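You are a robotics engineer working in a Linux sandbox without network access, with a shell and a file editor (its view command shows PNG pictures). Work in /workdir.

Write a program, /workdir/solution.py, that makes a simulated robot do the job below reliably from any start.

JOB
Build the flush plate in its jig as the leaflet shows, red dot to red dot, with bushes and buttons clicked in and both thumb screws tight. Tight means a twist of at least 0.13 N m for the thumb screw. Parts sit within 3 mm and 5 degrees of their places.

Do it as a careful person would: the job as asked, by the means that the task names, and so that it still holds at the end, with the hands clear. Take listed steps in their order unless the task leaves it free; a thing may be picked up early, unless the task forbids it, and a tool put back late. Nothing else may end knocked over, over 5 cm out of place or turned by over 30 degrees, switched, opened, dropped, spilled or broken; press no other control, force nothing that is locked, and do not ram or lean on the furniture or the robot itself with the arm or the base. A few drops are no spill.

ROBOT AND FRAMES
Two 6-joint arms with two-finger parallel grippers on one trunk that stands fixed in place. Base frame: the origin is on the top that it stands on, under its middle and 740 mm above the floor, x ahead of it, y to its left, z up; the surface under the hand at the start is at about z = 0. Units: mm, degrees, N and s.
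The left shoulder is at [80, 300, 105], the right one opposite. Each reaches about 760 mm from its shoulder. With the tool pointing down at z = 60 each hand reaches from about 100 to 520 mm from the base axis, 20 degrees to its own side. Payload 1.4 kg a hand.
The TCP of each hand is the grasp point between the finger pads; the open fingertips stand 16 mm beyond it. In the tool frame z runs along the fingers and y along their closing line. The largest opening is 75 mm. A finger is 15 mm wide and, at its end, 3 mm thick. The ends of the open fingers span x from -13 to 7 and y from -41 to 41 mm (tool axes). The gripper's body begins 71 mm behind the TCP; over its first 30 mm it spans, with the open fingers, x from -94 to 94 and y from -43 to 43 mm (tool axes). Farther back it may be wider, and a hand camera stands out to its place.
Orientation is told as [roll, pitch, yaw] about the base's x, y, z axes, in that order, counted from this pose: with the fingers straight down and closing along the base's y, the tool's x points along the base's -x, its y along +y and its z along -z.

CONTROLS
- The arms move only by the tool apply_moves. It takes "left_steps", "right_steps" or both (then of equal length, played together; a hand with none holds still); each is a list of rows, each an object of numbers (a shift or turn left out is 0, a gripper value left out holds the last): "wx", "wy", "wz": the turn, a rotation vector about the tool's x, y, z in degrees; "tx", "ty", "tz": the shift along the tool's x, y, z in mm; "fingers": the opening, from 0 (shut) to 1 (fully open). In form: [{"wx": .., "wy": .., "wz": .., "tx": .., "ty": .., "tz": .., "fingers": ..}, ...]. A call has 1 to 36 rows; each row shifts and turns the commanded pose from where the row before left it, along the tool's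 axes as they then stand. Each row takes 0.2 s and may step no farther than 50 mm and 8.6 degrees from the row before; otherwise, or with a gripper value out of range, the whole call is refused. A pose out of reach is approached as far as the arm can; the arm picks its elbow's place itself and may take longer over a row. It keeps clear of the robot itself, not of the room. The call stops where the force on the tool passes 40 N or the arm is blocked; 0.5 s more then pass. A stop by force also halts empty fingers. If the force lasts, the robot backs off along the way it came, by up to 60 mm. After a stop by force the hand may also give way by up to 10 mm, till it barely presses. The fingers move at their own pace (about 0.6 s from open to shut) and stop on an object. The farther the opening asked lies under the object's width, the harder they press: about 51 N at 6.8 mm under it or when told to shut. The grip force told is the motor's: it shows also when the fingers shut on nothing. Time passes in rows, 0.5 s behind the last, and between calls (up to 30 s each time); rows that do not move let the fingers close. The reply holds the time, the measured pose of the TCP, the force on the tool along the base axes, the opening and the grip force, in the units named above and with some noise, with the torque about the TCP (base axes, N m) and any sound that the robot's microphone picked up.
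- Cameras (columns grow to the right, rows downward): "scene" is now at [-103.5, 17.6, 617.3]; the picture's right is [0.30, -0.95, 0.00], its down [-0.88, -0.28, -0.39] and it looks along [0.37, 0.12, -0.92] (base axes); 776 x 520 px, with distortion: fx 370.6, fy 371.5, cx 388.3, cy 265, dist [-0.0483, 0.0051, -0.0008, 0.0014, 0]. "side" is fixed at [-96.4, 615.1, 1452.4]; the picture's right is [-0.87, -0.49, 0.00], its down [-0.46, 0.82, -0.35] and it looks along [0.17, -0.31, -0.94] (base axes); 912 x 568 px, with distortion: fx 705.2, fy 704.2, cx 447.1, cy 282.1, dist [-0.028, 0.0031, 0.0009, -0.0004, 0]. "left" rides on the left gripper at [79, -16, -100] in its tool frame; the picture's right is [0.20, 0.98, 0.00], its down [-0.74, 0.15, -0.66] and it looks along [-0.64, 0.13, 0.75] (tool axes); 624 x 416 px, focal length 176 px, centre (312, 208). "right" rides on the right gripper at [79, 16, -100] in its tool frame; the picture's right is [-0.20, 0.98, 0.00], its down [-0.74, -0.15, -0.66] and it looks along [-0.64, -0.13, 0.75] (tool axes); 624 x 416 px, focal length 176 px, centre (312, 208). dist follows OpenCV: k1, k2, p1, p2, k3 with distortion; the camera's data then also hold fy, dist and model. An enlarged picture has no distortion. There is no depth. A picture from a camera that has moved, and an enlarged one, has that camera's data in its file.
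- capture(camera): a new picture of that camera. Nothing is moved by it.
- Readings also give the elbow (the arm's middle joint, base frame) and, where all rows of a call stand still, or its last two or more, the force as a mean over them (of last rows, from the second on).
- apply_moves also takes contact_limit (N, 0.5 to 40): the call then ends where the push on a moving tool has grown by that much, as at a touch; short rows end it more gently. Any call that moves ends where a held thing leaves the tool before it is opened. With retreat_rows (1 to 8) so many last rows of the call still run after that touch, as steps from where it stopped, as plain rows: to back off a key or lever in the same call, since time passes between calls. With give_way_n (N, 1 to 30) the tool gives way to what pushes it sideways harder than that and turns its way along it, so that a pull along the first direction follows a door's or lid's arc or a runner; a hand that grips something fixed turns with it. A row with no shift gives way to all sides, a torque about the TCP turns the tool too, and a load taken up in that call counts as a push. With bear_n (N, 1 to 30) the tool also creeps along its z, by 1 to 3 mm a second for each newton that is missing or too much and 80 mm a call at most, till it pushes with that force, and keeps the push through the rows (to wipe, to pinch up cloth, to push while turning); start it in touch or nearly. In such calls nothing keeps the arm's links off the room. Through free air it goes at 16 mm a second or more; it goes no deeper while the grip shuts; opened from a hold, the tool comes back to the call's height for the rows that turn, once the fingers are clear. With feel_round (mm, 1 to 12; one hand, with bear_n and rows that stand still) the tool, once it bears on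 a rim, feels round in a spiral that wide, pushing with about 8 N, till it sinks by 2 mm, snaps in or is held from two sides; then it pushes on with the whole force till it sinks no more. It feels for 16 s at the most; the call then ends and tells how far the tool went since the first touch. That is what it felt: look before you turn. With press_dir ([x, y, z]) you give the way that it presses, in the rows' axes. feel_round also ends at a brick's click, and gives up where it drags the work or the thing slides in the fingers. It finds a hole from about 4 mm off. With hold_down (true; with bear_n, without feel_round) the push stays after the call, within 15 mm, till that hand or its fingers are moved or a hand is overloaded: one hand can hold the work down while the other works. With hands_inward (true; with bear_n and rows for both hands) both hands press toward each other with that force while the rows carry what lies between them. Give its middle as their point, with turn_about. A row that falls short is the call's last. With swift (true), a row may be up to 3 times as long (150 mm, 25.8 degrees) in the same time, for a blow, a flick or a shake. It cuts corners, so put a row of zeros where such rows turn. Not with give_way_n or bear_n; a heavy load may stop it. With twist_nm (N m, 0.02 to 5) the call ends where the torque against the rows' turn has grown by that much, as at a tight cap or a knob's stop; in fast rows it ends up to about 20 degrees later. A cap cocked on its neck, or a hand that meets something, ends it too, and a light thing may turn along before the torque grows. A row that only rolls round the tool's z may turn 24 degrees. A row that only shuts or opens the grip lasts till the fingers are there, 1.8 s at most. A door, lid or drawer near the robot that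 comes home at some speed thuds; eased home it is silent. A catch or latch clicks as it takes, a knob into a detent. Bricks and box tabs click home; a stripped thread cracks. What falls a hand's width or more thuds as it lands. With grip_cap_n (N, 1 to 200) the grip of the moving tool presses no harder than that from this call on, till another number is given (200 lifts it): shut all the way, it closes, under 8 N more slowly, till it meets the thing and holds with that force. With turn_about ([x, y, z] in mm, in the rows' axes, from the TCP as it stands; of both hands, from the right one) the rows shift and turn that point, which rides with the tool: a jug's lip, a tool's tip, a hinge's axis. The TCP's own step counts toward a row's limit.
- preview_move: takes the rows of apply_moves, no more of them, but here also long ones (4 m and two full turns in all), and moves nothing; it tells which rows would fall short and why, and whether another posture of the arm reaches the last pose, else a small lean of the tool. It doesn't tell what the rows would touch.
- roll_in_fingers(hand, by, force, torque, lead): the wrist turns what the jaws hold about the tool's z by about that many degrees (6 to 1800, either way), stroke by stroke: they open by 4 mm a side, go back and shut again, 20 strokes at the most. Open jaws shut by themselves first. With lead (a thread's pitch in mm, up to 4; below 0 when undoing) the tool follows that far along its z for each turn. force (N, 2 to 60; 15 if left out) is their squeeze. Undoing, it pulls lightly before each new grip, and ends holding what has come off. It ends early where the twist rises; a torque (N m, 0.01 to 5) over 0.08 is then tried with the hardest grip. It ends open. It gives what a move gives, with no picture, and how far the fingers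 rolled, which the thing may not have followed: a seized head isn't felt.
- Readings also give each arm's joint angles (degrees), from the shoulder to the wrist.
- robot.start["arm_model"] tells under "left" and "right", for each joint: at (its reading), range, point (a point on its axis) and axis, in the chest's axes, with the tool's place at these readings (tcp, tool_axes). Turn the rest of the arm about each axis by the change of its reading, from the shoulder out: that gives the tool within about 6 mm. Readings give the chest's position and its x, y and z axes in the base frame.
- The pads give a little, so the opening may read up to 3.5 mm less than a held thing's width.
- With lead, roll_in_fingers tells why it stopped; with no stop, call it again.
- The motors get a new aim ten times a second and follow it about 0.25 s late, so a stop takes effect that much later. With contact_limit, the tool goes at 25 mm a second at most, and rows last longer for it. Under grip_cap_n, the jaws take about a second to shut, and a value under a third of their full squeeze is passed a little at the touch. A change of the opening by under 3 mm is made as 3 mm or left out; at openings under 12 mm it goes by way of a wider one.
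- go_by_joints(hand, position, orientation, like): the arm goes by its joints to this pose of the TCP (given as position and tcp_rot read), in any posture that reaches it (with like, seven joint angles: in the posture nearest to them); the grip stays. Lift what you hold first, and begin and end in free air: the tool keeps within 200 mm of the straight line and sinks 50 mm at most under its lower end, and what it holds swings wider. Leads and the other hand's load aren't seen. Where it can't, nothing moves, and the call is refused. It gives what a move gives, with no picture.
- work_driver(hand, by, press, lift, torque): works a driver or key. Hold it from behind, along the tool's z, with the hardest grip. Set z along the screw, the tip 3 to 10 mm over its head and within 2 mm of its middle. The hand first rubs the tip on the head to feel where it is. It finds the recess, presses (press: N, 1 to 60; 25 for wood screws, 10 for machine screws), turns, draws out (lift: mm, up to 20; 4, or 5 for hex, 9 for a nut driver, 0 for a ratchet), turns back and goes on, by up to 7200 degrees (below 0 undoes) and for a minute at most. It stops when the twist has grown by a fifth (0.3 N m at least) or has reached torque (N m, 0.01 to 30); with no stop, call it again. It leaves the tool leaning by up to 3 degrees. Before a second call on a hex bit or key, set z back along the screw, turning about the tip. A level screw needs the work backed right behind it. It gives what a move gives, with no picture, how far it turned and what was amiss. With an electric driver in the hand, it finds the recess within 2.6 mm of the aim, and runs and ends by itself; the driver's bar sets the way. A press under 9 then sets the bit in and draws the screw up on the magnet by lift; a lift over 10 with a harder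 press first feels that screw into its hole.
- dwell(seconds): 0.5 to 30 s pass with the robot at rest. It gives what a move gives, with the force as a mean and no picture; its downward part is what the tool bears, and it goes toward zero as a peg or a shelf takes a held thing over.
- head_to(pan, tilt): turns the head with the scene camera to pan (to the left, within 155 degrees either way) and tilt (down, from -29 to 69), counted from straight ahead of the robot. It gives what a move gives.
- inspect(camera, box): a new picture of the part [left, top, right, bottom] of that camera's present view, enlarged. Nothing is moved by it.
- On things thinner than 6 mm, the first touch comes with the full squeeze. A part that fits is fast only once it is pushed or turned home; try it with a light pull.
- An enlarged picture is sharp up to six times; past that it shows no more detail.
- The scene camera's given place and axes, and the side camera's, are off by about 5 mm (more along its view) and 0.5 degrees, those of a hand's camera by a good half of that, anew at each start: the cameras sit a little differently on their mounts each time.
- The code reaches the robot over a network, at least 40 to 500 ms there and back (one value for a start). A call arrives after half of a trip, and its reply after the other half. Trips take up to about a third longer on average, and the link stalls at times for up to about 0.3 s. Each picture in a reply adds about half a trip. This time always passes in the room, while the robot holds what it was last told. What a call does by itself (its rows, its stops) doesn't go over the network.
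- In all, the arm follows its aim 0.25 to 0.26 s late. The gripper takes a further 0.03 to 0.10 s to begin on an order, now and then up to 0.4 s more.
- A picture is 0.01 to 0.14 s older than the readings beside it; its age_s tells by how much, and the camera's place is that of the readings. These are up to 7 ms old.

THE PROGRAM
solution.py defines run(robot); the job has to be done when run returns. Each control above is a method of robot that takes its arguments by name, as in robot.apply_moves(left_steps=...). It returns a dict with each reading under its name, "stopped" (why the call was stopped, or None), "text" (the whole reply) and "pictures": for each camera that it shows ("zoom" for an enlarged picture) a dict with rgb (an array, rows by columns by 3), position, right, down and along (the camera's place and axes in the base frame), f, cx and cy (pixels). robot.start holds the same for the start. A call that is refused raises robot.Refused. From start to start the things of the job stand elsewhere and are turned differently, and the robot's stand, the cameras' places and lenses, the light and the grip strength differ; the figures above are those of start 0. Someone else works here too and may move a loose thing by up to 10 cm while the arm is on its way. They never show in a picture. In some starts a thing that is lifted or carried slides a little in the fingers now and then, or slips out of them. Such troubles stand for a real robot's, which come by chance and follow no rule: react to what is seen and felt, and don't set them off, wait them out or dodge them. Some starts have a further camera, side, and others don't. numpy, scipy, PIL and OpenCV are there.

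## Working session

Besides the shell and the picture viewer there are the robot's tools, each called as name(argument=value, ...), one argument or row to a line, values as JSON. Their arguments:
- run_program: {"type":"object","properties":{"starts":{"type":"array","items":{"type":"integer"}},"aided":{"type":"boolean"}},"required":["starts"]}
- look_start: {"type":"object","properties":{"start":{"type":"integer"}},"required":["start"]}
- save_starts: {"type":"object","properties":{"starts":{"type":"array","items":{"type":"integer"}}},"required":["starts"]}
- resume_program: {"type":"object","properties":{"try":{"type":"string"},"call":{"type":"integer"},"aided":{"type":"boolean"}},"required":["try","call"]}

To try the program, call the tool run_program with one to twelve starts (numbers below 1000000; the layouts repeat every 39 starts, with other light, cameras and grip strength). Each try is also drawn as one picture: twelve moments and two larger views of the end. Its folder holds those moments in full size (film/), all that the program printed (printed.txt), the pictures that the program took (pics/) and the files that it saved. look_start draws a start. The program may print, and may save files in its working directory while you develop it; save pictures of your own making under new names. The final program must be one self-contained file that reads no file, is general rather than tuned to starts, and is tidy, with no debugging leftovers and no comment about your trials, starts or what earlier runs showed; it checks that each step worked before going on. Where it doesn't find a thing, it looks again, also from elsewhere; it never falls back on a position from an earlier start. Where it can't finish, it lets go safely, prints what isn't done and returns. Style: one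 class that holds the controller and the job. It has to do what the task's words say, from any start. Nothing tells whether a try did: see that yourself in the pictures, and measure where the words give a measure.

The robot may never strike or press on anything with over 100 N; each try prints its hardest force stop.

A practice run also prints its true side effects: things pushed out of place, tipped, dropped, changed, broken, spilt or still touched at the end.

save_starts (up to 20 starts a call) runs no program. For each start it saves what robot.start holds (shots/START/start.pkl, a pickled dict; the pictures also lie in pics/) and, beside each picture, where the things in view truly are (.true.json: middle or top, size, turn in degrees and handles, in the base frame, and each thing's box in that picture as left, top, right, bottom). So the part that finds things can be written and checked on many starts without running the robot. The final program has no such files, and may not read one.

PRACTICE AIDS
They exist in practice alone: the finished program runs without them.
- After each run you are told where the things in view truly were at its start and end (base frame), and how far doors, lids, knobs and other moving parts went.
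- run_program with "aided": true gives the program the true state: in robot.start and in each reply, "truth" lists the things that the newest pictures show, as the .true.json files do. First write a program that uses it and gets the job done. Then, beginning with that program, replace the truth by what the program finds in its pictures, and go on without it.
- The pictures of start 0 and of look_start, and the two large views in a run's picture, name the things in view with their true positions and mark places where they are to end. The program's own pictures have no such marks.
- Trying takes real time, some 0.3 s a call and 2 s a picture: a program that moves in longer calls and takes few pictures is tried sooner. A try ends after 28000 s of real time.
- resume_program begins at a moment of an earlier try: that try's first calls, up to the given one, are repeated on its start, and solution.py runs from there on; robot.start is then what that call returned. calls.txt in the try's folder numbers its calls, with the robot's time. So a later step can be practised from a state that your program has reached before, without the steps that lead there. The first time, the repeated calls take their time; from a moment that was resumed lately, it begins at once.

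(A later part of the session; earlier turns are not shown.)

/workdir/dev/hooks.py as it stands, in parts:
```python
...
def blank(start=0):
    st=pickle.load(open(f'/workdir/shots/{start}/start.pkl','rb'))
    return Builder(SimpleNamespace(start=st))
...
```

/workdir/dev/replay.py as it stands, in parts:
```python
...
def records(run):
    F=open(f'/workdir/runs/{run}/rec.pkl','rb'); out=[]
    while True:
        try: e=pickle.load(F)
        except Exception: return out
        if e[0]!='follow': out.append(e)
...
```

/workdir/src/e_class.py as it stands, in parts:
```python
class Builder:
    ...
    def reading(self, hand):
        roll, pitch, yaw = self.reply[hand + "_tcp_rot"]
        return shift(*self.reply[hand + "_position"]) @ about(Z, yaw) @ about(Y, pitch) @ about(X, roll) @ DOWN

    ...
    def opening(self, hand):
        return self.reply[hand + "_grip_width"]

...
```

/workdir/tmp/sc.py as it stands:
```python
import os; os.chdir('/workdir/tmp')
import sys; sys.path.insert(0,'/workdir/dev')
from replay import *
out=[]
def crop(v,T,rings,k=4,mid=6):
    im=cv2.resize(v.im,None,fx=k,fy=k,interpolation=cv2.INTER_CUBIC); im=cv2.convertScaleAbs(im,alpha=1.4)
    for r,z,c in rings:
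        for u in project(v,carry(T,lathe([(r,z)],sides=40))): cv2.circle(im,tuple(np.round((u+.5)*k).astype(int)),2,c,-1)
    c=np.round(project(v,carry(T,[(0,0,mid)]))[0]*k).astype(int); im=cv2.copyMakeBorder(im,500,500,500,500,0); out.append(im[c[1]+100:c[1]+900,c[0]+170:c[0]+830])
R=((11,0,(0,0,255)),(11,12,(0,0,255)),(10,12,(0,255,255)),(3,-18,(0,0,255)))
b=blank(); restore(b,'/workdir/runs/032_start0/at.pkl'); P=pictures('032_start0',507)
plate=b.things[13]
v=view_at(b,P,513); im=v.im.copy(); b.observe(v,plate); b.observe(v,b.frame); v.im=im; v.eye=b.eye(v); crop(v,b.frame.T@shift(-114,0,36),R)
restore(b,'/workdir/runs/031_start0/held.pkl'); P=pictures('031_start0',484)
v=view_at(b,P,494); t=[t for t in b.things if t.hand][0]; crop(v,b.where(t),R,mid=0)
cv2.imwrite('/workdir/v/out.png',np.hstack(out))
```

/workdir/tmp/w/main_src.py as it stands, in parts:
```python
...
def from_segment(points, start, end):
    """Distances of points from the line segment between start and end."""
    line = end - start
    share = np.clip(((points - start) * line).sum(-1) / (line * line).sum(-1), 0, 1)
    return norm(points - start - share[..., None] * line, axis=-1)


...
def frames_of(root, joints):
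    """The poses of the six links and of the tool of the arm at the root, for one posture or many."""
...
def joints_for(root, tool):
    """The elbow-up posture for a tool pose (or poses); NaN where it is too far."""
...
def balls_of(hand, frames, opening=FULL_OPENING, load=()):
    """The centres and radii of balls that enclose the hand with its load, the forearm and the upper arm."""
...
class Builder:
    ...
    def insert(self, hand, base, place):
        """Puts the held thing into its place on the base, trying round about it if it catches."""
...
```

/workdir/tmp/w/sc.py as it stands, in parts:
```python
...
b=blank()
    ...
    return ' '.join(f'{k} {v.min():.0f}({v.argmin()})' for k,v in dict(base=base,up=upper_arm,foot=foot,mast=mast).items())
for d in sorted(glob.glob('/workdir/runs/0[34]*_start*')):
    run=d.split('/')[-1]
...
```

```bash
cd /workdir/tmp/w && sed -i "s#runs/0\[34\]\*_start\*#runs/045_start*#" sc.py && python3 sc.py; cat > t17.py <<'E'
import sys; sys.path.insert(0,'/workdir/dev')
from replay import *
R=records('045_start282'); b=blank()
for n in (322,324,354,356,360,363):
    b.reply=R[n-1][2]; q=joints_for(ROOT['right'],b.reading('right')); fr=frames_of(ROOT['right'],q); c,r=balls_of('right',fr,b.opening('right'))
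    print(n,q.round(),(from_segment(c,*MAST)-30-r).round(), R[n-1][2]['right_joint angles'])
    if n==322: print(c.round())
E
python3 t17.py
```

```text
045_start282 322 r [129.  20.  95.  60.   1.  22.] 37.1 base 154(7) up 130(7) foot 60(0) mast 9(10) short by 10.0 mm
045_start307 212 r [ 84.   4. 129.  71.  -7.  17.] 29.6 base 8(1) up 11(7) foot 29(5) mast 53(5) short by 6.0 mm 
322 [129.  20.  95.  60.   1.  22.] [ 59.  93.  39.  75.  68.  96.  28.  37.  29.  11.   9.  44.  89. 142. 168. 190. 206.] [128.7, 20.4, 0.0, 94.8, 60.4, 89.1, -21.9]
[[-124.   -9.   65.]
 [-148.  -53.   64.]
 [-132.   -3.  118.]
 [-158.  -50.  117.]
 [-179.   25.  141.]
 [-207.  -25.  140.]
 [-143.  -28.  155.]
 [ -70.  -89.  169.]
 [-172.  -13.  231.]
 [-165.  -20.  303.]
 [-126.  -68.  315.]
 [ -87. -116.  328.]
 [ -49. -164.  340.]
 [ -10. -213.  352.]
 [   4. -231.  291.]
 [  19. -249.  229.]
 [  33. -266.  167.]]
324 [129.  20.  95.  60.   1.  22.] [ 59.  93.  39.  75.  68.  96.  28.  37.  30.  11.   9.  45.  89. 142. 168. 190. 207.] [128.7, 20.4, 0.0, 94.8, 60.4, 89.1, -21.9]
354 [131.  19.  98.  58.  -0.  17.] [ 69. 108.  49.  91.  73. 107.  43.  60.  42.  26.  24.  56.  97. 147. 173. 193. 208.] [131.3, 19.4, 0.0, 98.4, 58.3, 90.1, -16.9]
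356 [132.  20. 101.  55.   0.  17.] [ 74. 113.  54.  95.  78. 112.  47.  63.  46.  30.  28.  57.  97. 147. 172. 193. 208.] [131.7, 19.6, 0.0, 100.8, 55.2, 90.0, -16.8]
360 [131.  18.  95.  63.   1.  17.] [ 60. 108.  39.  89.  66. 101.  37.  59.  35.  19.  22.  58. 102. 154. 177. 196. 210.] [131.3, 17.9, 0.0, 95.2, 63.0, 89.4, -17.1]
363 [140.   1. 112.  55. -29. -80.] [ 87. 126.  78. 107.  20.  41.  79. 195.  64.  64.  93. 136. 179. 229. 233. 233. 229.] [139.9, 0.7, 0.0, 112.6, 54.7, 119.0, 80.0]
```

```bash
cd /workdir/tmp/w && cat > tw.py <<'E'
import sys; sys.path.insert(0,'/workdir/dev')
from replay import *
for d in sorted(glob.glob('/workdir/runs/045_start*')):
    run=d.split('/')[-1]; R=records(run); out=[]; b=None
    for n,(k,kw,r) in enumerate(R):
        if k=='apply_moves' and 'twist_nm' in kw:
            h='left' if 'left_steps' in kw else 'right'; p=R[n-1][2]
            out.append(f"{p[h+'_joint angles'][6]-r[h+'_joint angles'][6]:.0f}"+(f"*({r[h+'_moment'][2]:.2f})" if r['stopped'] else ''))
    print(run[4:],' '.join(out))
print([r['stopped'] for k,kw,r in R if 'twist_nm' in kw and r['stopped']][-1])
E
python3 tw.py
```

```text
start276 226 225 226 226 225 226 225 226 195*(-0.05) 5*(-0.12) 226 226 226 226 226 226 226 226 226 23*(-0.13) 2*(-0.18)
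start282 55 55 54 55 55 53 55 54 54 55 55 55 54 54 54 54 54 55 55 54 54 54 54 54 54 54 54 55 54 55 54 13*(-0.16) 5*(-0.19) 222 221 221 222 222 222 221 222 221 26*(-0.13) 2*(-0.19)
start285 220 221 221 221 222 221 221 227 226 13*(-0.09) 4*(-0.17) 226 226 227 227 226 226 226 226 226 27*(-0.10) 4*(-0.16)
start291 223 223 223 222 222 222 222 223 222 222 211*(-0.22) 1*(-0.11) 223 224 224 223 224 223 223 224 220*(-0.04) 13*(-0.18) 3*(-0.13)
start298 -224 -224 -224 -224 -223 -224 -224 -224 -224 -23*(-0.04) -3*(-0.21) -225 -224 -224 -224 -225 -225 -225 -225 -200*(-0.12) -3*(-0.17)
start301 222 221 222 222 222 222 221 222 221 23*(-0.11) 7*(-0.13) 222 223 222 223 223 223 223 223 223 52*(-0.20) 7*(-0.13)
start303 224 224 224 224 224 224 224 223 205*(-0.15) 2*(-0.12) 224 226 226 226 226 225 226 225 158*(-0.11) 2*(-0.17)
start304 222 226 227 227 227 227 226 221 207*(-0.11) 7*(-0.18) 222 223 223 223 222 222 222 223 223 18*(-0.14) 8*(-0.16)
start305 221 222 222 222 222 221 221 221 222 22*(-0.15) 4*(-0.15) 223 222 222 222 222 222 222 223 223 21*(-0.08) 7*(-0.15)
start307 224 224 225 224 224 223 224 224 196*(-0.12) 3*(-0.14) 225 226 225 225 225 224 225 226 225 26*(-0.14) 2*(-0.08)
start308 227 226 226 227 227 225 226 226 160*(-0.08) 3*(-0.21) 226 225 226 226 226 226 226 226 226 23*(-0.10) 2*(-0.16)
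start311 225 224 224 225 225 225 225 225 191*(-0.15) 3*(-0.13) 220 221 220 220 220 220 220 220 220 66*(-0.12) 2*(-0.11)
stopped in row 3 (left hand): the torque grew by the amount asked; the commanded pose is now the measured one
```

```bash
cd /workdir/tmp/w && cat > tw2.py <<'E'
import sys; sys.path.insert(0,'/workdir/dev')
from replay import *
R=records('044_start247')
T=[r['truth'] for k,kw,r in R if 'truth' in r]
t=T[-3]; L=t if isinstance(t,list) else t['things']
print([u for u in L if 'screw' in u['name']], set(k for u in L for k in u), [] if isinstance(t,list) else t.keys())
# rows of a final stroke
for n,(k,kw,r) in enumerate(R):
    if 'twist_nm' in kw and r['stopped']:
        h='left' if 'left_steps' in kw else 'right'; print(n,r['stopped'][:20],[round(x['wz'],1) for x in kw[h+'_steps'][:6]],r[h+'_moment'],r[h+'_grip_force'],[round(u['yaw']) for u in (r['truth'] if isinstance(r['truth'],list) else r['truth']['things']) if 'screw' in u['name']] if 'truth' in r else '')
E
python3 tw2.py
```

```text
[{'name': 'thumb screw', 'centre': [296.0, 166.0, 45.0], 'size': [22.0, 22.0, 30.0], 'yaw': 104.0, 'tilt': 0, 'foot_top_z': [30.0, 60.0]}, {'name': 'thumb screw', 'centre': [294.0, 394.0, 45.0], 'size': [22.0, 22.0, 30.0], 'yaw': 154.0, 'tilt': 0, 'foot_top_z': [30.0, 60.0]}] {'size', 'centre', 'yaw', 'foot_top_z', 'tilt', 'name'} []
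626 stopped in row 5 (le [2.2, 5.1, 7.8, 8.0, 7.8, 7.8] [0.1, -0.18, -0.13] 50.1 [121, 160]
633 stopped in row 3 (le [2.2, 5.1, 7.8, 8.0, 7.8, 7.8] [0.15, -0.1, -0.15] 49.8 [121, 154]
708 stopped in row 31 (l [1.6, 5.0, 7.7, 7.7, 8.0, 7.7] [0.04, -0.06, -0.12] 49.9 [110, 154]
719 stopped in row 3 (le [2.6, 4.8, 7.6, 7.7, 7.9, 7.7] [0.01, -0.15, -0.18] 49.8 [104, 154]
```

```bash
cd /workdir && wc -l src/*.py && grep -n "def recover" -A45 src/g_job.py | head -120 && grep -n "ARM_RADII" src/*.py
```

```text
   150 src/a_head.py
   177 src/b_robot.py
   213 src/c_parts.py
   204 src/d_vision.py
   464 src/e_class.py
   364 src/f_move.py
   477 src/g_job.py
  2049 total
412:    def recover(self):
413-        """Frees the hands after a setback, and looks round them for what has been lost."""
414-        for hand in HANDS:
415-            thing = self.held(hand)
416-            if thing:
417-                self.grip(hand, 0)
418-                if self.opening(hand) < max(thing.width - 5, 1.5):
419-                    thing.T = thing.hand = thing = None
420-            if not thing and self.reply[hand + "_grip_force"] > 3:
421-                self.grip(hand, self.opening(hand) + 12)
422-            if thing or np.abs(self.joints(hand) - self.rest[hand]).max() > 8:
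423-                self.bear(hand, 0)
424-                self.withdraw(hand, 20)
425-                if thing:
426-                    self.sight(hand, thing)
427-                    self.put_down(hand)
428-                self.grip(hand, FULL_OPENING)
429-                self.search(self.take_bearings(hand))
430-
431-    def undone(self):
432-        """What is still to be done, in the leaflet's order: a description, a method and its arguments."""
433-        jobs = [] if self.surveyed else [("find the things", self.survey)]
434-        for stage in self.stages:
435-            empty = [step for step in stage if step.thing is None]
436-            if stage[0].name in ("plate", "large button") and len(empty) == len(stage) and not self.reviewed:
437-                jobs.append(("look over the inner parts", self.review))
438-            jobs += [(f"put in a {step.name}", self.fit, step) for step in empty]
439-            jobs += [(f"click in a {step.name}", self.click, step) for step in stage
440-                     if step.name in CLICKS and not step.fast]
441-            jobs += [("tighten a screw", self.tighten, step) for step in stage
442-                     if step.name == "screw" and not step.fast]
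443-        return jobs
444-
445-    def work(self):
446-        """Works through the leaflet, and gives up where the same job keeps failing."""
447-        setbacks, shaken = [], False
448-        while (jobs := self.undone()) and setbacks.count(jobs[0][0]) < 10:
449-            task, method, *arguments = jobs[0]
450-            try:
451-                if shaken:
452-                    self.recover()
453-                shaken = False
454-                method(*arguments)
455-            except (RuntimeError, self.robot.Refused) as trouble:
456-                self.note(task, trouble)
457-                setbacks.append(task)
src/b_robot.py:31:ARM_RADII = (45, 42, 42, 50, 55, 45, 40, 40)
src/b_robot.py:152:    return np.concatenate(centres, -2), np.r_[balls[:, 3], ARM_RADII]
src/b_robot.py:168:    n = -len(ARM_RADII)
```

```bash
cd /workdir && grep -n "def resting_places" -A50 src/*.py | cut -c1-170 | head -90; grep -n "def work\b" -A60 src/g_job.py | cut -c1-170 | head -130; sed -n 1,40p src/a_head.py
```

```text
src/f_move.py:81:    def resting_places(self, thing, hands, rests):
src/f_move.py-82-        """Free places on the table, in these attitudes, that are handy for these arms.
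src/f_move.py-83-
src/f_move.py-84-        Each is the pose to let go in and the pose that the thing then takes: a
src/f_move.py-85-        round part that is let go leaning on its rim falls on its side.
src/f_move.py-86-        """
src/f_move.py-87-        spots = level_grid(ROOM_X[::6], ROOM_Y[::6], 0).reshape(-1, 3)
src/f_move.py-88-        handy = sum(((norm(spots - BASE[hand] * (1, 1, 0), axis=1) - 300) / 120) ** 2 for hand in hands) / len(hands)
src/f_move.py-89-        handy += norm(spots - self.middle(thing), axis=1) / 800 + 0.2 * self.random.random(len(spots))
src/f_move.py-90-        inside = cv2.erode(self.table, disc(50)) & (self.room > 50)
src/f_move.py-91-        spots = spots[np.argsort(handy)[:400]]
src/f_move.py-92-        places = []
src/f_move.py-93-        for rest in rests:
src/f_move.py-94-            corners = carry(rest, thing.kind.model.corners)
src/f_move.py-95-            points = np.vstack([corners[::3], carry(rest, thing.kind.model.edges[::4, :3])]) + spots[:, None]
src/f_move.py-96-            margin = 10 if thing.kind.bulky else 20
src/f_move.py-97-            free = (read_map(self.heights[margin], points) == 0) & (read_map(inside, points, CELL) > 0)
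src/f_move.py-98-            chosen = []
src/f_move.py-99-            for spot in spots[free.all(1)]:
src/f_move.py-100-                if len(chosen) < 3 and all(norm(spot - other) > 90 for other in chosen):
src/f_move.py-101-                    chosen.append(spot)
src/f_move.py-102-            drops = [rest]
src/f_move.py-103-            if abs(rest[Z, Z]) < 0.5 and self.where(thing)[Z, Z] < -0.5:
src/f_move.py-104-                drops = [set_down(thing.kind.model, rest @ about(Y, lean)) for lean in (10, 20)]
src/f_move.py-105-            places += [(n, shift(*spot) @ drop, shift(*spot) @ rest) for n, spot in enumerate(chosen) for drop in drops]
src/f_move.py-106-        return [place[1:] for place in sorted(places, key=lambda entry: entry[0])]
src/f_move.py-107-
src/f_move.py-108-    def plan(self, thing, goal, leeway):
src/f_move.py-109-        """The hand and grasp to take a thing with, and a place to put it on the way if one grasp will not do."""
src/f_move.py-110-        kind, rise = thing.kind, self.rise_for(thing)
src/f_move.py-111-        puts = {hand: np.min([early / (kind.early + 1) + self.rate_grasps(hand, kind, shift(z=early) @ goal,
src/f_move.py-112-                                                                         kind.entry + 4 - early, 0).min(0)
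src/f_move.py-113-                              for early in {0, kind.early / 2, kind.early}], 0) for hand in HANDS}
src/f_move.py-114-        self.map_heights()
src/f_move.py-115-        poses, picks = thing.T @ kind.spins[:, None] @ kind.grasps, {}
src/f_move.py-116-        for hand in HANDS:
src/f_move.py-117-            picks[hand] = (self.rate_grasps(hand, kind, thing.T, rise, leeway) + kind.costs
src/f_move.py-118-                           + self.effort(hand, poses) + self.staleness(thing, hand, poses))
src/f_move.py-119-
src/f_move.py-120-        def leg(hand, arrival, stop, rest):
src/f_move.py-121-            cost = picks[hand] + arrival
src/f_move.py-122-            spin, grasp = np.unravel_index(cost.argmin(), cost.shape)
src/f_move.py-123-            return SimpleNamespace(cost=cost.min() + rest + 2 * leeway, thing=thing, hand=hand, rise=rise, stop=stop,
src/f_move.py-124-                                   grasp=kind.spins[spin] @ kind.grasps[grasp], width=kind.widths[grasp])
src/f_move.py-125-
src/f_move.py-126-        best = min((leg(hand, puts[hand], None, 0) for hand in HANDS), key=lambda plan: plan.cost)
src/f_move.py-127-        self.map_heights(thing)
src/f_move.py-128-        rests = rests_of(kind.rests, kind, 30)
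src/f_move.py-129-        for first, second in product(HANDS, repeat=2):
src/f_move.py-130-            least = picks[first].min() + (puts[second] + kind.costs).min() + DETOUR + 1
src/f_move.py-131-            possible = np.isfinite(picks[first].min(0))
445:    def work(self):
446-        """Works through the leaflet, and gives up where the same job keeps failing."""
447-        setbacks, shaken = [], False
448-        while (jobs := self.undone()) and setbacks.count(jobs[0][0]) < 10:
449-            task, method, *arguments = jobs[0]
450-            try:
451-                if shaken:
452-                    self.recover()
453-                shaken = False
454-                method(*arguments)
455-            except (RuntimeError, self.robot.Refused) as trouble:
456-                self.note(task, trouble)
457-                setbacks.append(task)
458-                shaken = True
459-        self.finish()
460-
461-    @staticmethod
462-    def note(task, trouble):
463-        print(f"Setback while trying to {task}: {trouble}")
464-
465-    def finish(self):
466-        """Lets go, brings the hands clear and tells how far the job has got."""
467-        for action, *arguments in [(self.recover,)] * any(map(self.held, HANDS)) + [(self.park, h) for h in HANDS]:
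468-            try:
469-                action(*arguments)
470-            except (RuntimeError, self.robot.Refused) as trouble:
471-                self.note("clear the hands", trouble)
472-        jobs = [job[0] for job in self.undone()]
473-        print("Not done: " + ", ".join(jobs) if jobs else "The flush plate is built.")
474-
475-
476-def run(robot):
477-    Builder(robot).work()
"""Builds the flush plate in its jig with a two-armed robot.

Every part has a solid model. The models are fitted to the edges in the
pictures, and one Kalman filter keeps the poses of the parts together with the
errors of the arms and the cameras. Grasps and paths are planned against a
height map of what has been found. Lengths are in mm, angles in degrees, and a
pose is a 4 x 4 matrix.
"""
from functools import cache
from itertools import product
from types import SimpleNamespace

import cv2
import numpy as np
from numpy.linalg import cholesky, inv, norm
from scipy.ndimage import gaussian_filter1d
from scipy.spatial import ConvexHull
from scipy.spatial.transform import Rotation

X, Y, Z = 0, 1, 2


# Poses

def about(axis, degrees):
    """The pose (or poses) turned about one axis."""
    angle = np.radians(np.asarray(degrees, float))
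    i, j = (axis + 1) % 3, (axis + 2) % 3
    T = np.tile(np.eye(4), angle.shape + (1, 1))
    T[..., i, i] = T[..., j, j] = np.cos(angle)
    T[..., j, i], T[..., i, j] = np.sin(angle), -np.sin(angle)
    return T


def shift(x=0.0, y=0.0, z=0.0):
    """The pose (or poses) shifted without a turn."""
    offset = np.stack(np.broadcast_arrays(x, y, z), -1)
    T = np.tile(np.eye(4), offset.shape[:-1] + (1, 1))
    T[..., :3, 3] = offset
    return T
```

```bash
cd /workdir && sed -n 40,150p src/a_head.py; cat src/b_robot.py
```

```text
    return T


def pose(position, rotation):
    T = shift(*position)
    T[:3, :3] = rotation
    return T


def from_twist(twist):
    """The pose of a twist: a shift followed by a rotation vector."""
    return pose(twist[:3], Rotation.from_rotvec(twist[3:], degrees=True).as_matrix())


def to_twist(T):
    return np.r_[T[:3, 3], Rotation.from_matrix(T[:3, :3]).as_rotvec(degrees=True)]


def adjoint(T):
    """Carries a small twist from the frame T into the frame that T is given in."""
    R = T[:3, :3]
    return np.block([[R, np.radians(np.cross(T[:3, 3], R.T).T)], [np.zeros((3, 3)), R]])


def carry(T, points):
    """The points (n x 3) under the pose or poses T."""
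    return np.asarray(points, float) @ np.swapaxes(T[..., :3, :3], -1, -2) + T[..., None, :3, 3]


def from_segment(points, start, end):
    """Distances of points from the line segment between start and end."""
    line = end - start
    share = np.clip(((points - start) * line).sum(-1) / (line * line).sum(-1), 0, 1)
    return norm(points - start - share[..., None] * line, axis=-1)


# Solid models: unions of convex solids, each given by its corners

def box(x0, x1, y0, y1, z0, z1):
    return np.array(list(product((x0, x1), (y0, y1), (z0, z1))), float)


def lathe(profile, x=0.0, y=0.0, sides=24):
    """A round solid about a vertical axis, from (radius, height) pairs."""
    angle = np.arange(sides) * 2 * np.pi / sides
    ring = np.c_[np.cos(angle), np.sin(angle), 0 * angle] * 2 / (1 + np.cos(np.pi / sides))
    return np.vstack([radius * ring + (x, y, z) for radius, z in profile])


def capsule(start, end, radius):
    corners = np.array([c for c in product((-1, 0, 1), repeat=3) if any(c)])
    ball = radius * corners / norm(corners, axis=1)[:, None]
    return np.vstack([ball + start, ball + end])


def planes_of(solid):
    planes = ConvexHull(solid).equations
    return planes[np.unique(np.round(planes, 3) + 0.0, axis=0, return_index=True)[1]]


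def model_of(solids, rings=(), step=4.0):
    """Samples the edges of the solids and of level circles (x, y, z, radius).

    An edge sample holds its point, its direction, the normals of its two
    faces, whether it is sharp, and its weight.
    """
    rows = []
    for solid in solids:
        hull = ConvexHull(solid)
        for i, k in product(range(len(hull.neighbors)), range(3)):
            j = hull.neighbors[i, k]
            one, other = hull.equations[[i, j], :3]
            if j > i and one @ other < 0.9999:
                a, b = solid[np.delete(hull.simplices[i], k)]
                length = norm(b - a)
                count = max(1, round(length / step))
                tail = np.r_[(b - a) / length, one, other, one @ other < 0.85, min(1, length / step)]
                rows += [np.r_[a + (b - a) * (n + 0.5) / count, tail] for n in range(count)]
    edges = np.array(rows)
    hulls = [planes_of(solid) for solid in solids]
    for hull, (one, other) in product(hulls, ((6, 9), (9, 6))):
        probe = edges[:, :3] + 0.2 * edges[:, one:one + 3] - 0.1 * edges[:, other:other + 3]
        edges = edges[(probe @ hull[:, :3].T + hull[:, 3]).max(1) > 0]
    rows = list(edges)
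    for x, y, z, radius in rings:
        for a in np.linspace(0, 2 * np.pi, max(12, round(2 * np.pi * radius / step)), endpoint=False):
            c, s = np.cos(a), np.sin(a)
            rows.append(np.r_[x + radius * c, y + radius * s, z, -s, c, 0, 0, 0, 1, 0, 0, 1, 1, 1])
    corners = np.vstack(solids)
    middle, inner = (corners.min(0) + corners.max(0)) / 2, np.maximum(np.ptp(corners, axis=0) / 2 - 6, 0)
    girth = middle + inner * [(x, y, 0) for x in np.linspace(-1, 1, 2 + int(inner[X] / 20)) for y in (-1, 0, 1)]
    return SimpleNamespace(solids=solids, hulls=hulls, edges=np.array(rows), corners=corners, girth=girth,
                           middle=middle, radius=norm(corners - middle, axis=1).max(), rings=rings)


def hidden(points, eye, hulls):
    """Which points lie behind one of the hulls, as seen from the eye."""
    result = np.zeros(len(points), bool)
    for hull in hulls:
        near = points @ hull[:, :3].T + hull[:, 3] + 0.15
        far = hull[:, :3] @ eye + hull[:, 3] + 0.15
        if (far < 0).all():
            continue
        with np.errstate(divide="ignore", invalid="ignore"):
            crossing = near / (near - far)
        enter = np.where((near > 0) & (far <= 0), crossing, 0).max(1)
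        leave = np.where((near <= 0) & (far > 0), crossing, 1).min(1)
        result |= (enter < leave) & ~((near > 0) & (far > 0)).any(1)
    return result


# The robot

HANDS = ("left", "right")
OTHER = {"left": "right", "right": "left"}
SIDE = {"left": 1, "right": -1}
BASE = {hand: np.array([60.0, 300.0 * side, 105.0]) for hand, side in SIDE.items()}
ROOT = {hand: shift(*place) for hand, place in BASE.items()}
DOWN = about(Y, 180)
TOOL = DOWN @ shift(44, 0, 166.2)
# Each joint: its place in the link before it, its axis, and its angle at zero.
JOINTS = (((0, 0, 0), Z, 0), ((20, 0, 0), Y, 0), ((0, 0, 264), Y, -90),
          ((245, 0, 60), Y, -90), ((0, 0, -74), X, 0), ((0, 0, 0), Z, 0))
LIMITS = np.array([(-146, 146), (-88, 118), (28, 175), (-84, 84), (-86, 86), (-118, 118)], float)
# The posture in which the tool's position is read best.
HOME = np.array([0, 18, 90, 72, 0, 0], float)
# How far each joint trails its command through friction, and its stiffness in N mm a degree.
DRAG = np.array([0.13, 0.3, 0.25, 0.27, 0.32, 0.3])
STIFFNESS = np.repeat([1400.0, 175.0], 3)
MAST = np.array([(0, 0, 0), (-155, 0, 600)], float)
FULL_OPENING = 75.0
FINGER_TIP = 14.3
# A finger's sections: z, the x of its slanted back, and the y of its two faces.
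FINGER = ((FINGER_TIP, -5.1, 0.1, 2.9), (-2.1, -19, 0.1, 5.45), (-13.8, -29.7, 0.9, 7.6),
          (-36.1, -49.5, 2.2, 16.7), (-68, -82, 3.5, 26))
PALM = box(-94, 12, -48, 48, -130, -68)
# Balls (x, y, z, radius) that enclose the open hand, its camera and the wrist.
HAND_BALLS = np.array([(5, 44, -5, 15), (5, -44, -5, 15), (-9, 46, -57, 29), (-9, -46, -57, 29),
                       (-66, 29, -76, 42), (-66, -29, -76, 42), (-10, 0, -95, 46),
                       (82, -17, -116, 26), (-48, 0, -168, 50)], float)
# The radii of balls along the arm, from the wrist to the shoulder.
ARM_RADII = (45, 42, 42, 50, 55, 45, 40, 40)


def nearer_hand(point):
    return "left" if point[Y] > 0 else "right"


def reach_to(points):
    """How far the points lie from the nearer arm's axis."""
    return np.min([norm(points[..., :2] - BASE[hand][:2], axis=-1) for hand in HANDS], 0)


def raised(hand, poses, height):
    """Tool poses raised by so much; close to the arm's own base they also draw away from it."""
    away = poses[..., :2, 3] - BASE[hand][:2]
    reach = norm(away, axis=-1)
    share = np.clip(1.2 * (height - 25), 0, np.maximum(160 - reach, 0)) / reach
    return shift(share * away[..., X], share * away[..., Y], height) @ poses


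def frames_of(root, joints):
    """The poses of the six links and of the tool of the arm at the root, for one posture or many."""
    T, frames = root, []
    for n, (place, axis, zero) in enumerate(JOINTS):
        T = T @ shift(*place) @ about(axis, joints[..., n] + zero)
        frames.append(T)
    return frames + [T @ TOOL]


def joints_for(root, tool):
    """The elbow-up posture for a tool pose (or poses); NaN where it is too far."""
    wrist = inv(root) @ tool @ inv(TOOL)
    x, y, z = np.moveaxis(wrist[..., :3, 3], -1, 0)
    swing = np.degrees(np.arctan2(y, x))
    R = about(Z, -swing) @ wrist
    pitch = np.arctan2(R[..., 0, 2], R[..., 2, 2])
    out, up = np.hypot(x, y) - 20 + 74 * np.sin(pitch), z + 74 * np.cos(pitch)
    span = np.hypot(out, up)
    cosine = (264 ** 2 + span ** 2 - 245 ** 2 - 60 ** 2) / (2 * 264 * span)
    lean = np.arctan2(out, up) - np.arccos(np.where(np.abs(cosine) < 1, cosine, np.nan))
    forearm = np.arctan2(264 * np.cos(lean) - up, out - 264 * np.sin(lean)) + np.arctan2(60, 245)
    rest = (lean, forearm - lean + np.pi / 2, pitch - forearm + np.pi / 2,
            -np.arcsin(np.clip(R[..., 1, 2], -1, 1)), np.arctan2(R[..., 1, 0], R[..., 1, 1]))
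    return np.stack([swing, *np.degrees(rest)], -1)


def swings_of(frames, T):
    """The twist in the frame T for one degree of each joint, by columns."""
    return np.array([adjoint(inv(T) @ frame)[:, 3 + axis] for frame, (_, axis, _) in zip(frames, JOINTS)]).T


def rows_of(twists):
    """The rows for these steps of a tool, split where they are too long."""
    rows = []
    for twist in twists:
        parts = int(max(norm(twist[:3]) / 49.5, norm(twist[3:]) / 8.55)) + 1
        rows += [dict(zip(("tx", "ty", "tz", "wx", "wy", "wz"), (twist / parts).tolist())) for _ in range(parts)]
    return rows


def pressing(hand, joints, force):
    """The posture to aim for, so that the soft joints push the tool straight down with that force."""
    frames = frames_of(ROOT[hand], joints)
    levers = [np.cross(frame[..., :3, axis], (frames[6] - frame)[..., :3, 3])[..., Z]
              for frame, (_, axis, _) in zip(frames, JOINTS)]
    return joints - force * np.stack(levers, -1) / STIFFNESS


def finger_lines(side, opening):
    """A finger's corners, by section from the tip back, by back or front edge, by face."""
    return np.array([[[(x, side * (opening / 2 + y), z) for y in (inner, outer)] for x in (back, 6.3)]
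                     for z, back, inner, outer in FINGER])


def fingers_of(opening):
    """The solids of both fingers, those at the tips first."""
    return [finger_lines(side, opening)[n:n + 2].reshape(-1, 3) for n in range(4) for side in (1, -1)]


def camera_housing(hand):
    return box(50, 108, -16 * SIDE[hand] - 22, -16 * SIDE[hand] + 22, -135, -85)


@cache
def finger_points(opening):
    """Points that cover the outlines and outer faces of both fingers, closest together at the tips."""
    points = []
    for side, face in product((1, -1), (0, 0.5, 1)):
        lines = finger_lines(side, opening)
        outline = lines[:, :, 0] * (1 - face) + lines[:, :, 1] * face
        points.append(np.linspace(*outline[0], 5))
        for n in range(2 if face == 0.5 else 0, 4):
            for back, front in np.linspace(outline[n], outline[n + 1], (7, 5, 7, 8)[n])[1:]:
                points.append(np.linspace(back, front, (5, 7, 5, 2)[n] if face == 1 else 2))
    return np.vstack(points)


def pushers_for(opening, rolls, lift, height):
    """Tool poses in which the fingers, so far off the floor, push along x on a thing that begins at the origin."""
    turns = np.array([about(Y, slant) @ about(X, lean) @ DOWN @ about(Z, roll)
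                      for slant, lean, roll in product(range(-60, 61, 6), range(-60, 61, 10), rolls)])
    turns = turns[turns[:, Z, Z] < -0.45]
    points = carry(turns, finger_points(opening))
    lowest = points[..., Z].min(1)
    section = np.where(points[..., Z:] < lowest[:, None, None] + max(height - lift, 4), points, np.nan)
    low, high = np.nanmin(section, 1), np.nanmax(section, 1)
    return shift(-high[:, X], -(low + high)[:, Y] / 2, lift - lowest) @ turns


def body_points(hand):
    """Points that cover the edges of the palm and of the camera's housing."""
    return model_of([PALM, camera_housing(hand)], step=14).edges[:, :3]


def balls_of(hand, frames, opening=FULL_OPENING, load=()):
    """The centres and radii of balls that enclose the hand with its load, the forearm and the upper arm."""
    shoulder, elbow, wrist = (frame[..., None, :3, 3] for frame in frames[1:4])
    share = np.linspace(0, 1, 5)[:, None]
    balls = np.vstack([HAND_BALLS * (1, SIDE[hand], 1, 1), *[(*point, 12) for point in load]])
    balls[:4, Y] -= np.sign(balls[:4, Y]) * (FULL_OPENING - opening) / 2
    centres = carry(frames[6], balls[:, :3]), wrist + share * (elbow - wrist), elbow + share[1:4] * (shoulder - elbow)
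    return np.concatenate(centres, -2), np.r_[balls[:, 3], ARM_RADII]


def arm_solids(hand, joints):
    """Solids that generously cover an arm without its fingers."""
    frames = frames_of(ROOT[hand], joints)
    shoulder, elbow, wrist, hub = (frame[:3, 3] for frame in frames[1:5])
    foot = BASE[hand] * (1, 1, 0)
    return [box(-38, 38, -103, 103, 0, 4) + foot, lathe([(46, 0), (50, 125)], *foot[:2], 12),
            capsule(shoulder, elbow, 48), capsule(elbow, elbow + 0.25 * (wrist - elbow), 66),
            capsule(elbow, wrist, 52), capsule(wrist, hub, 50),
            carry(frames[6], box(-100, 15, -60, 60, -170, -64)), carry(frames[6], camera_housing(hand))]


def own_clearance(frames, centres, radii):
    """How far the hand keeps from its own upper arm and both arms' bases, and the whole arm from the mast."""
    n = -len(ARM_RADII)
    beside = np.abs(np.abs(centres[..., :n, :] - (46.5, 0, 0)) - (0, 300, 0))
    base = np.minimum(*(norm(np.maximum(beside - (half, 65, 55), 0), axis=-1) - rounding
                        for half, rounding in ((19, 29.5), (0, 39))))
    upper_arm = from_segment(centres[..., :n, :], *(f[..., None, :3, 3] for f in frames[1:3])) - 36
    foot = from_segment(centres, np.array([0, 0, -20.0]), np.array([0, 0, 41.0])) - 51
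    mast = np.minimum(from_segment(centres, *MAST) - 30, foot)
    return np.minimum((np.minimum(base, upper_arm) - radii[:n]).min(-1), (mast - radii).min(-1))
```

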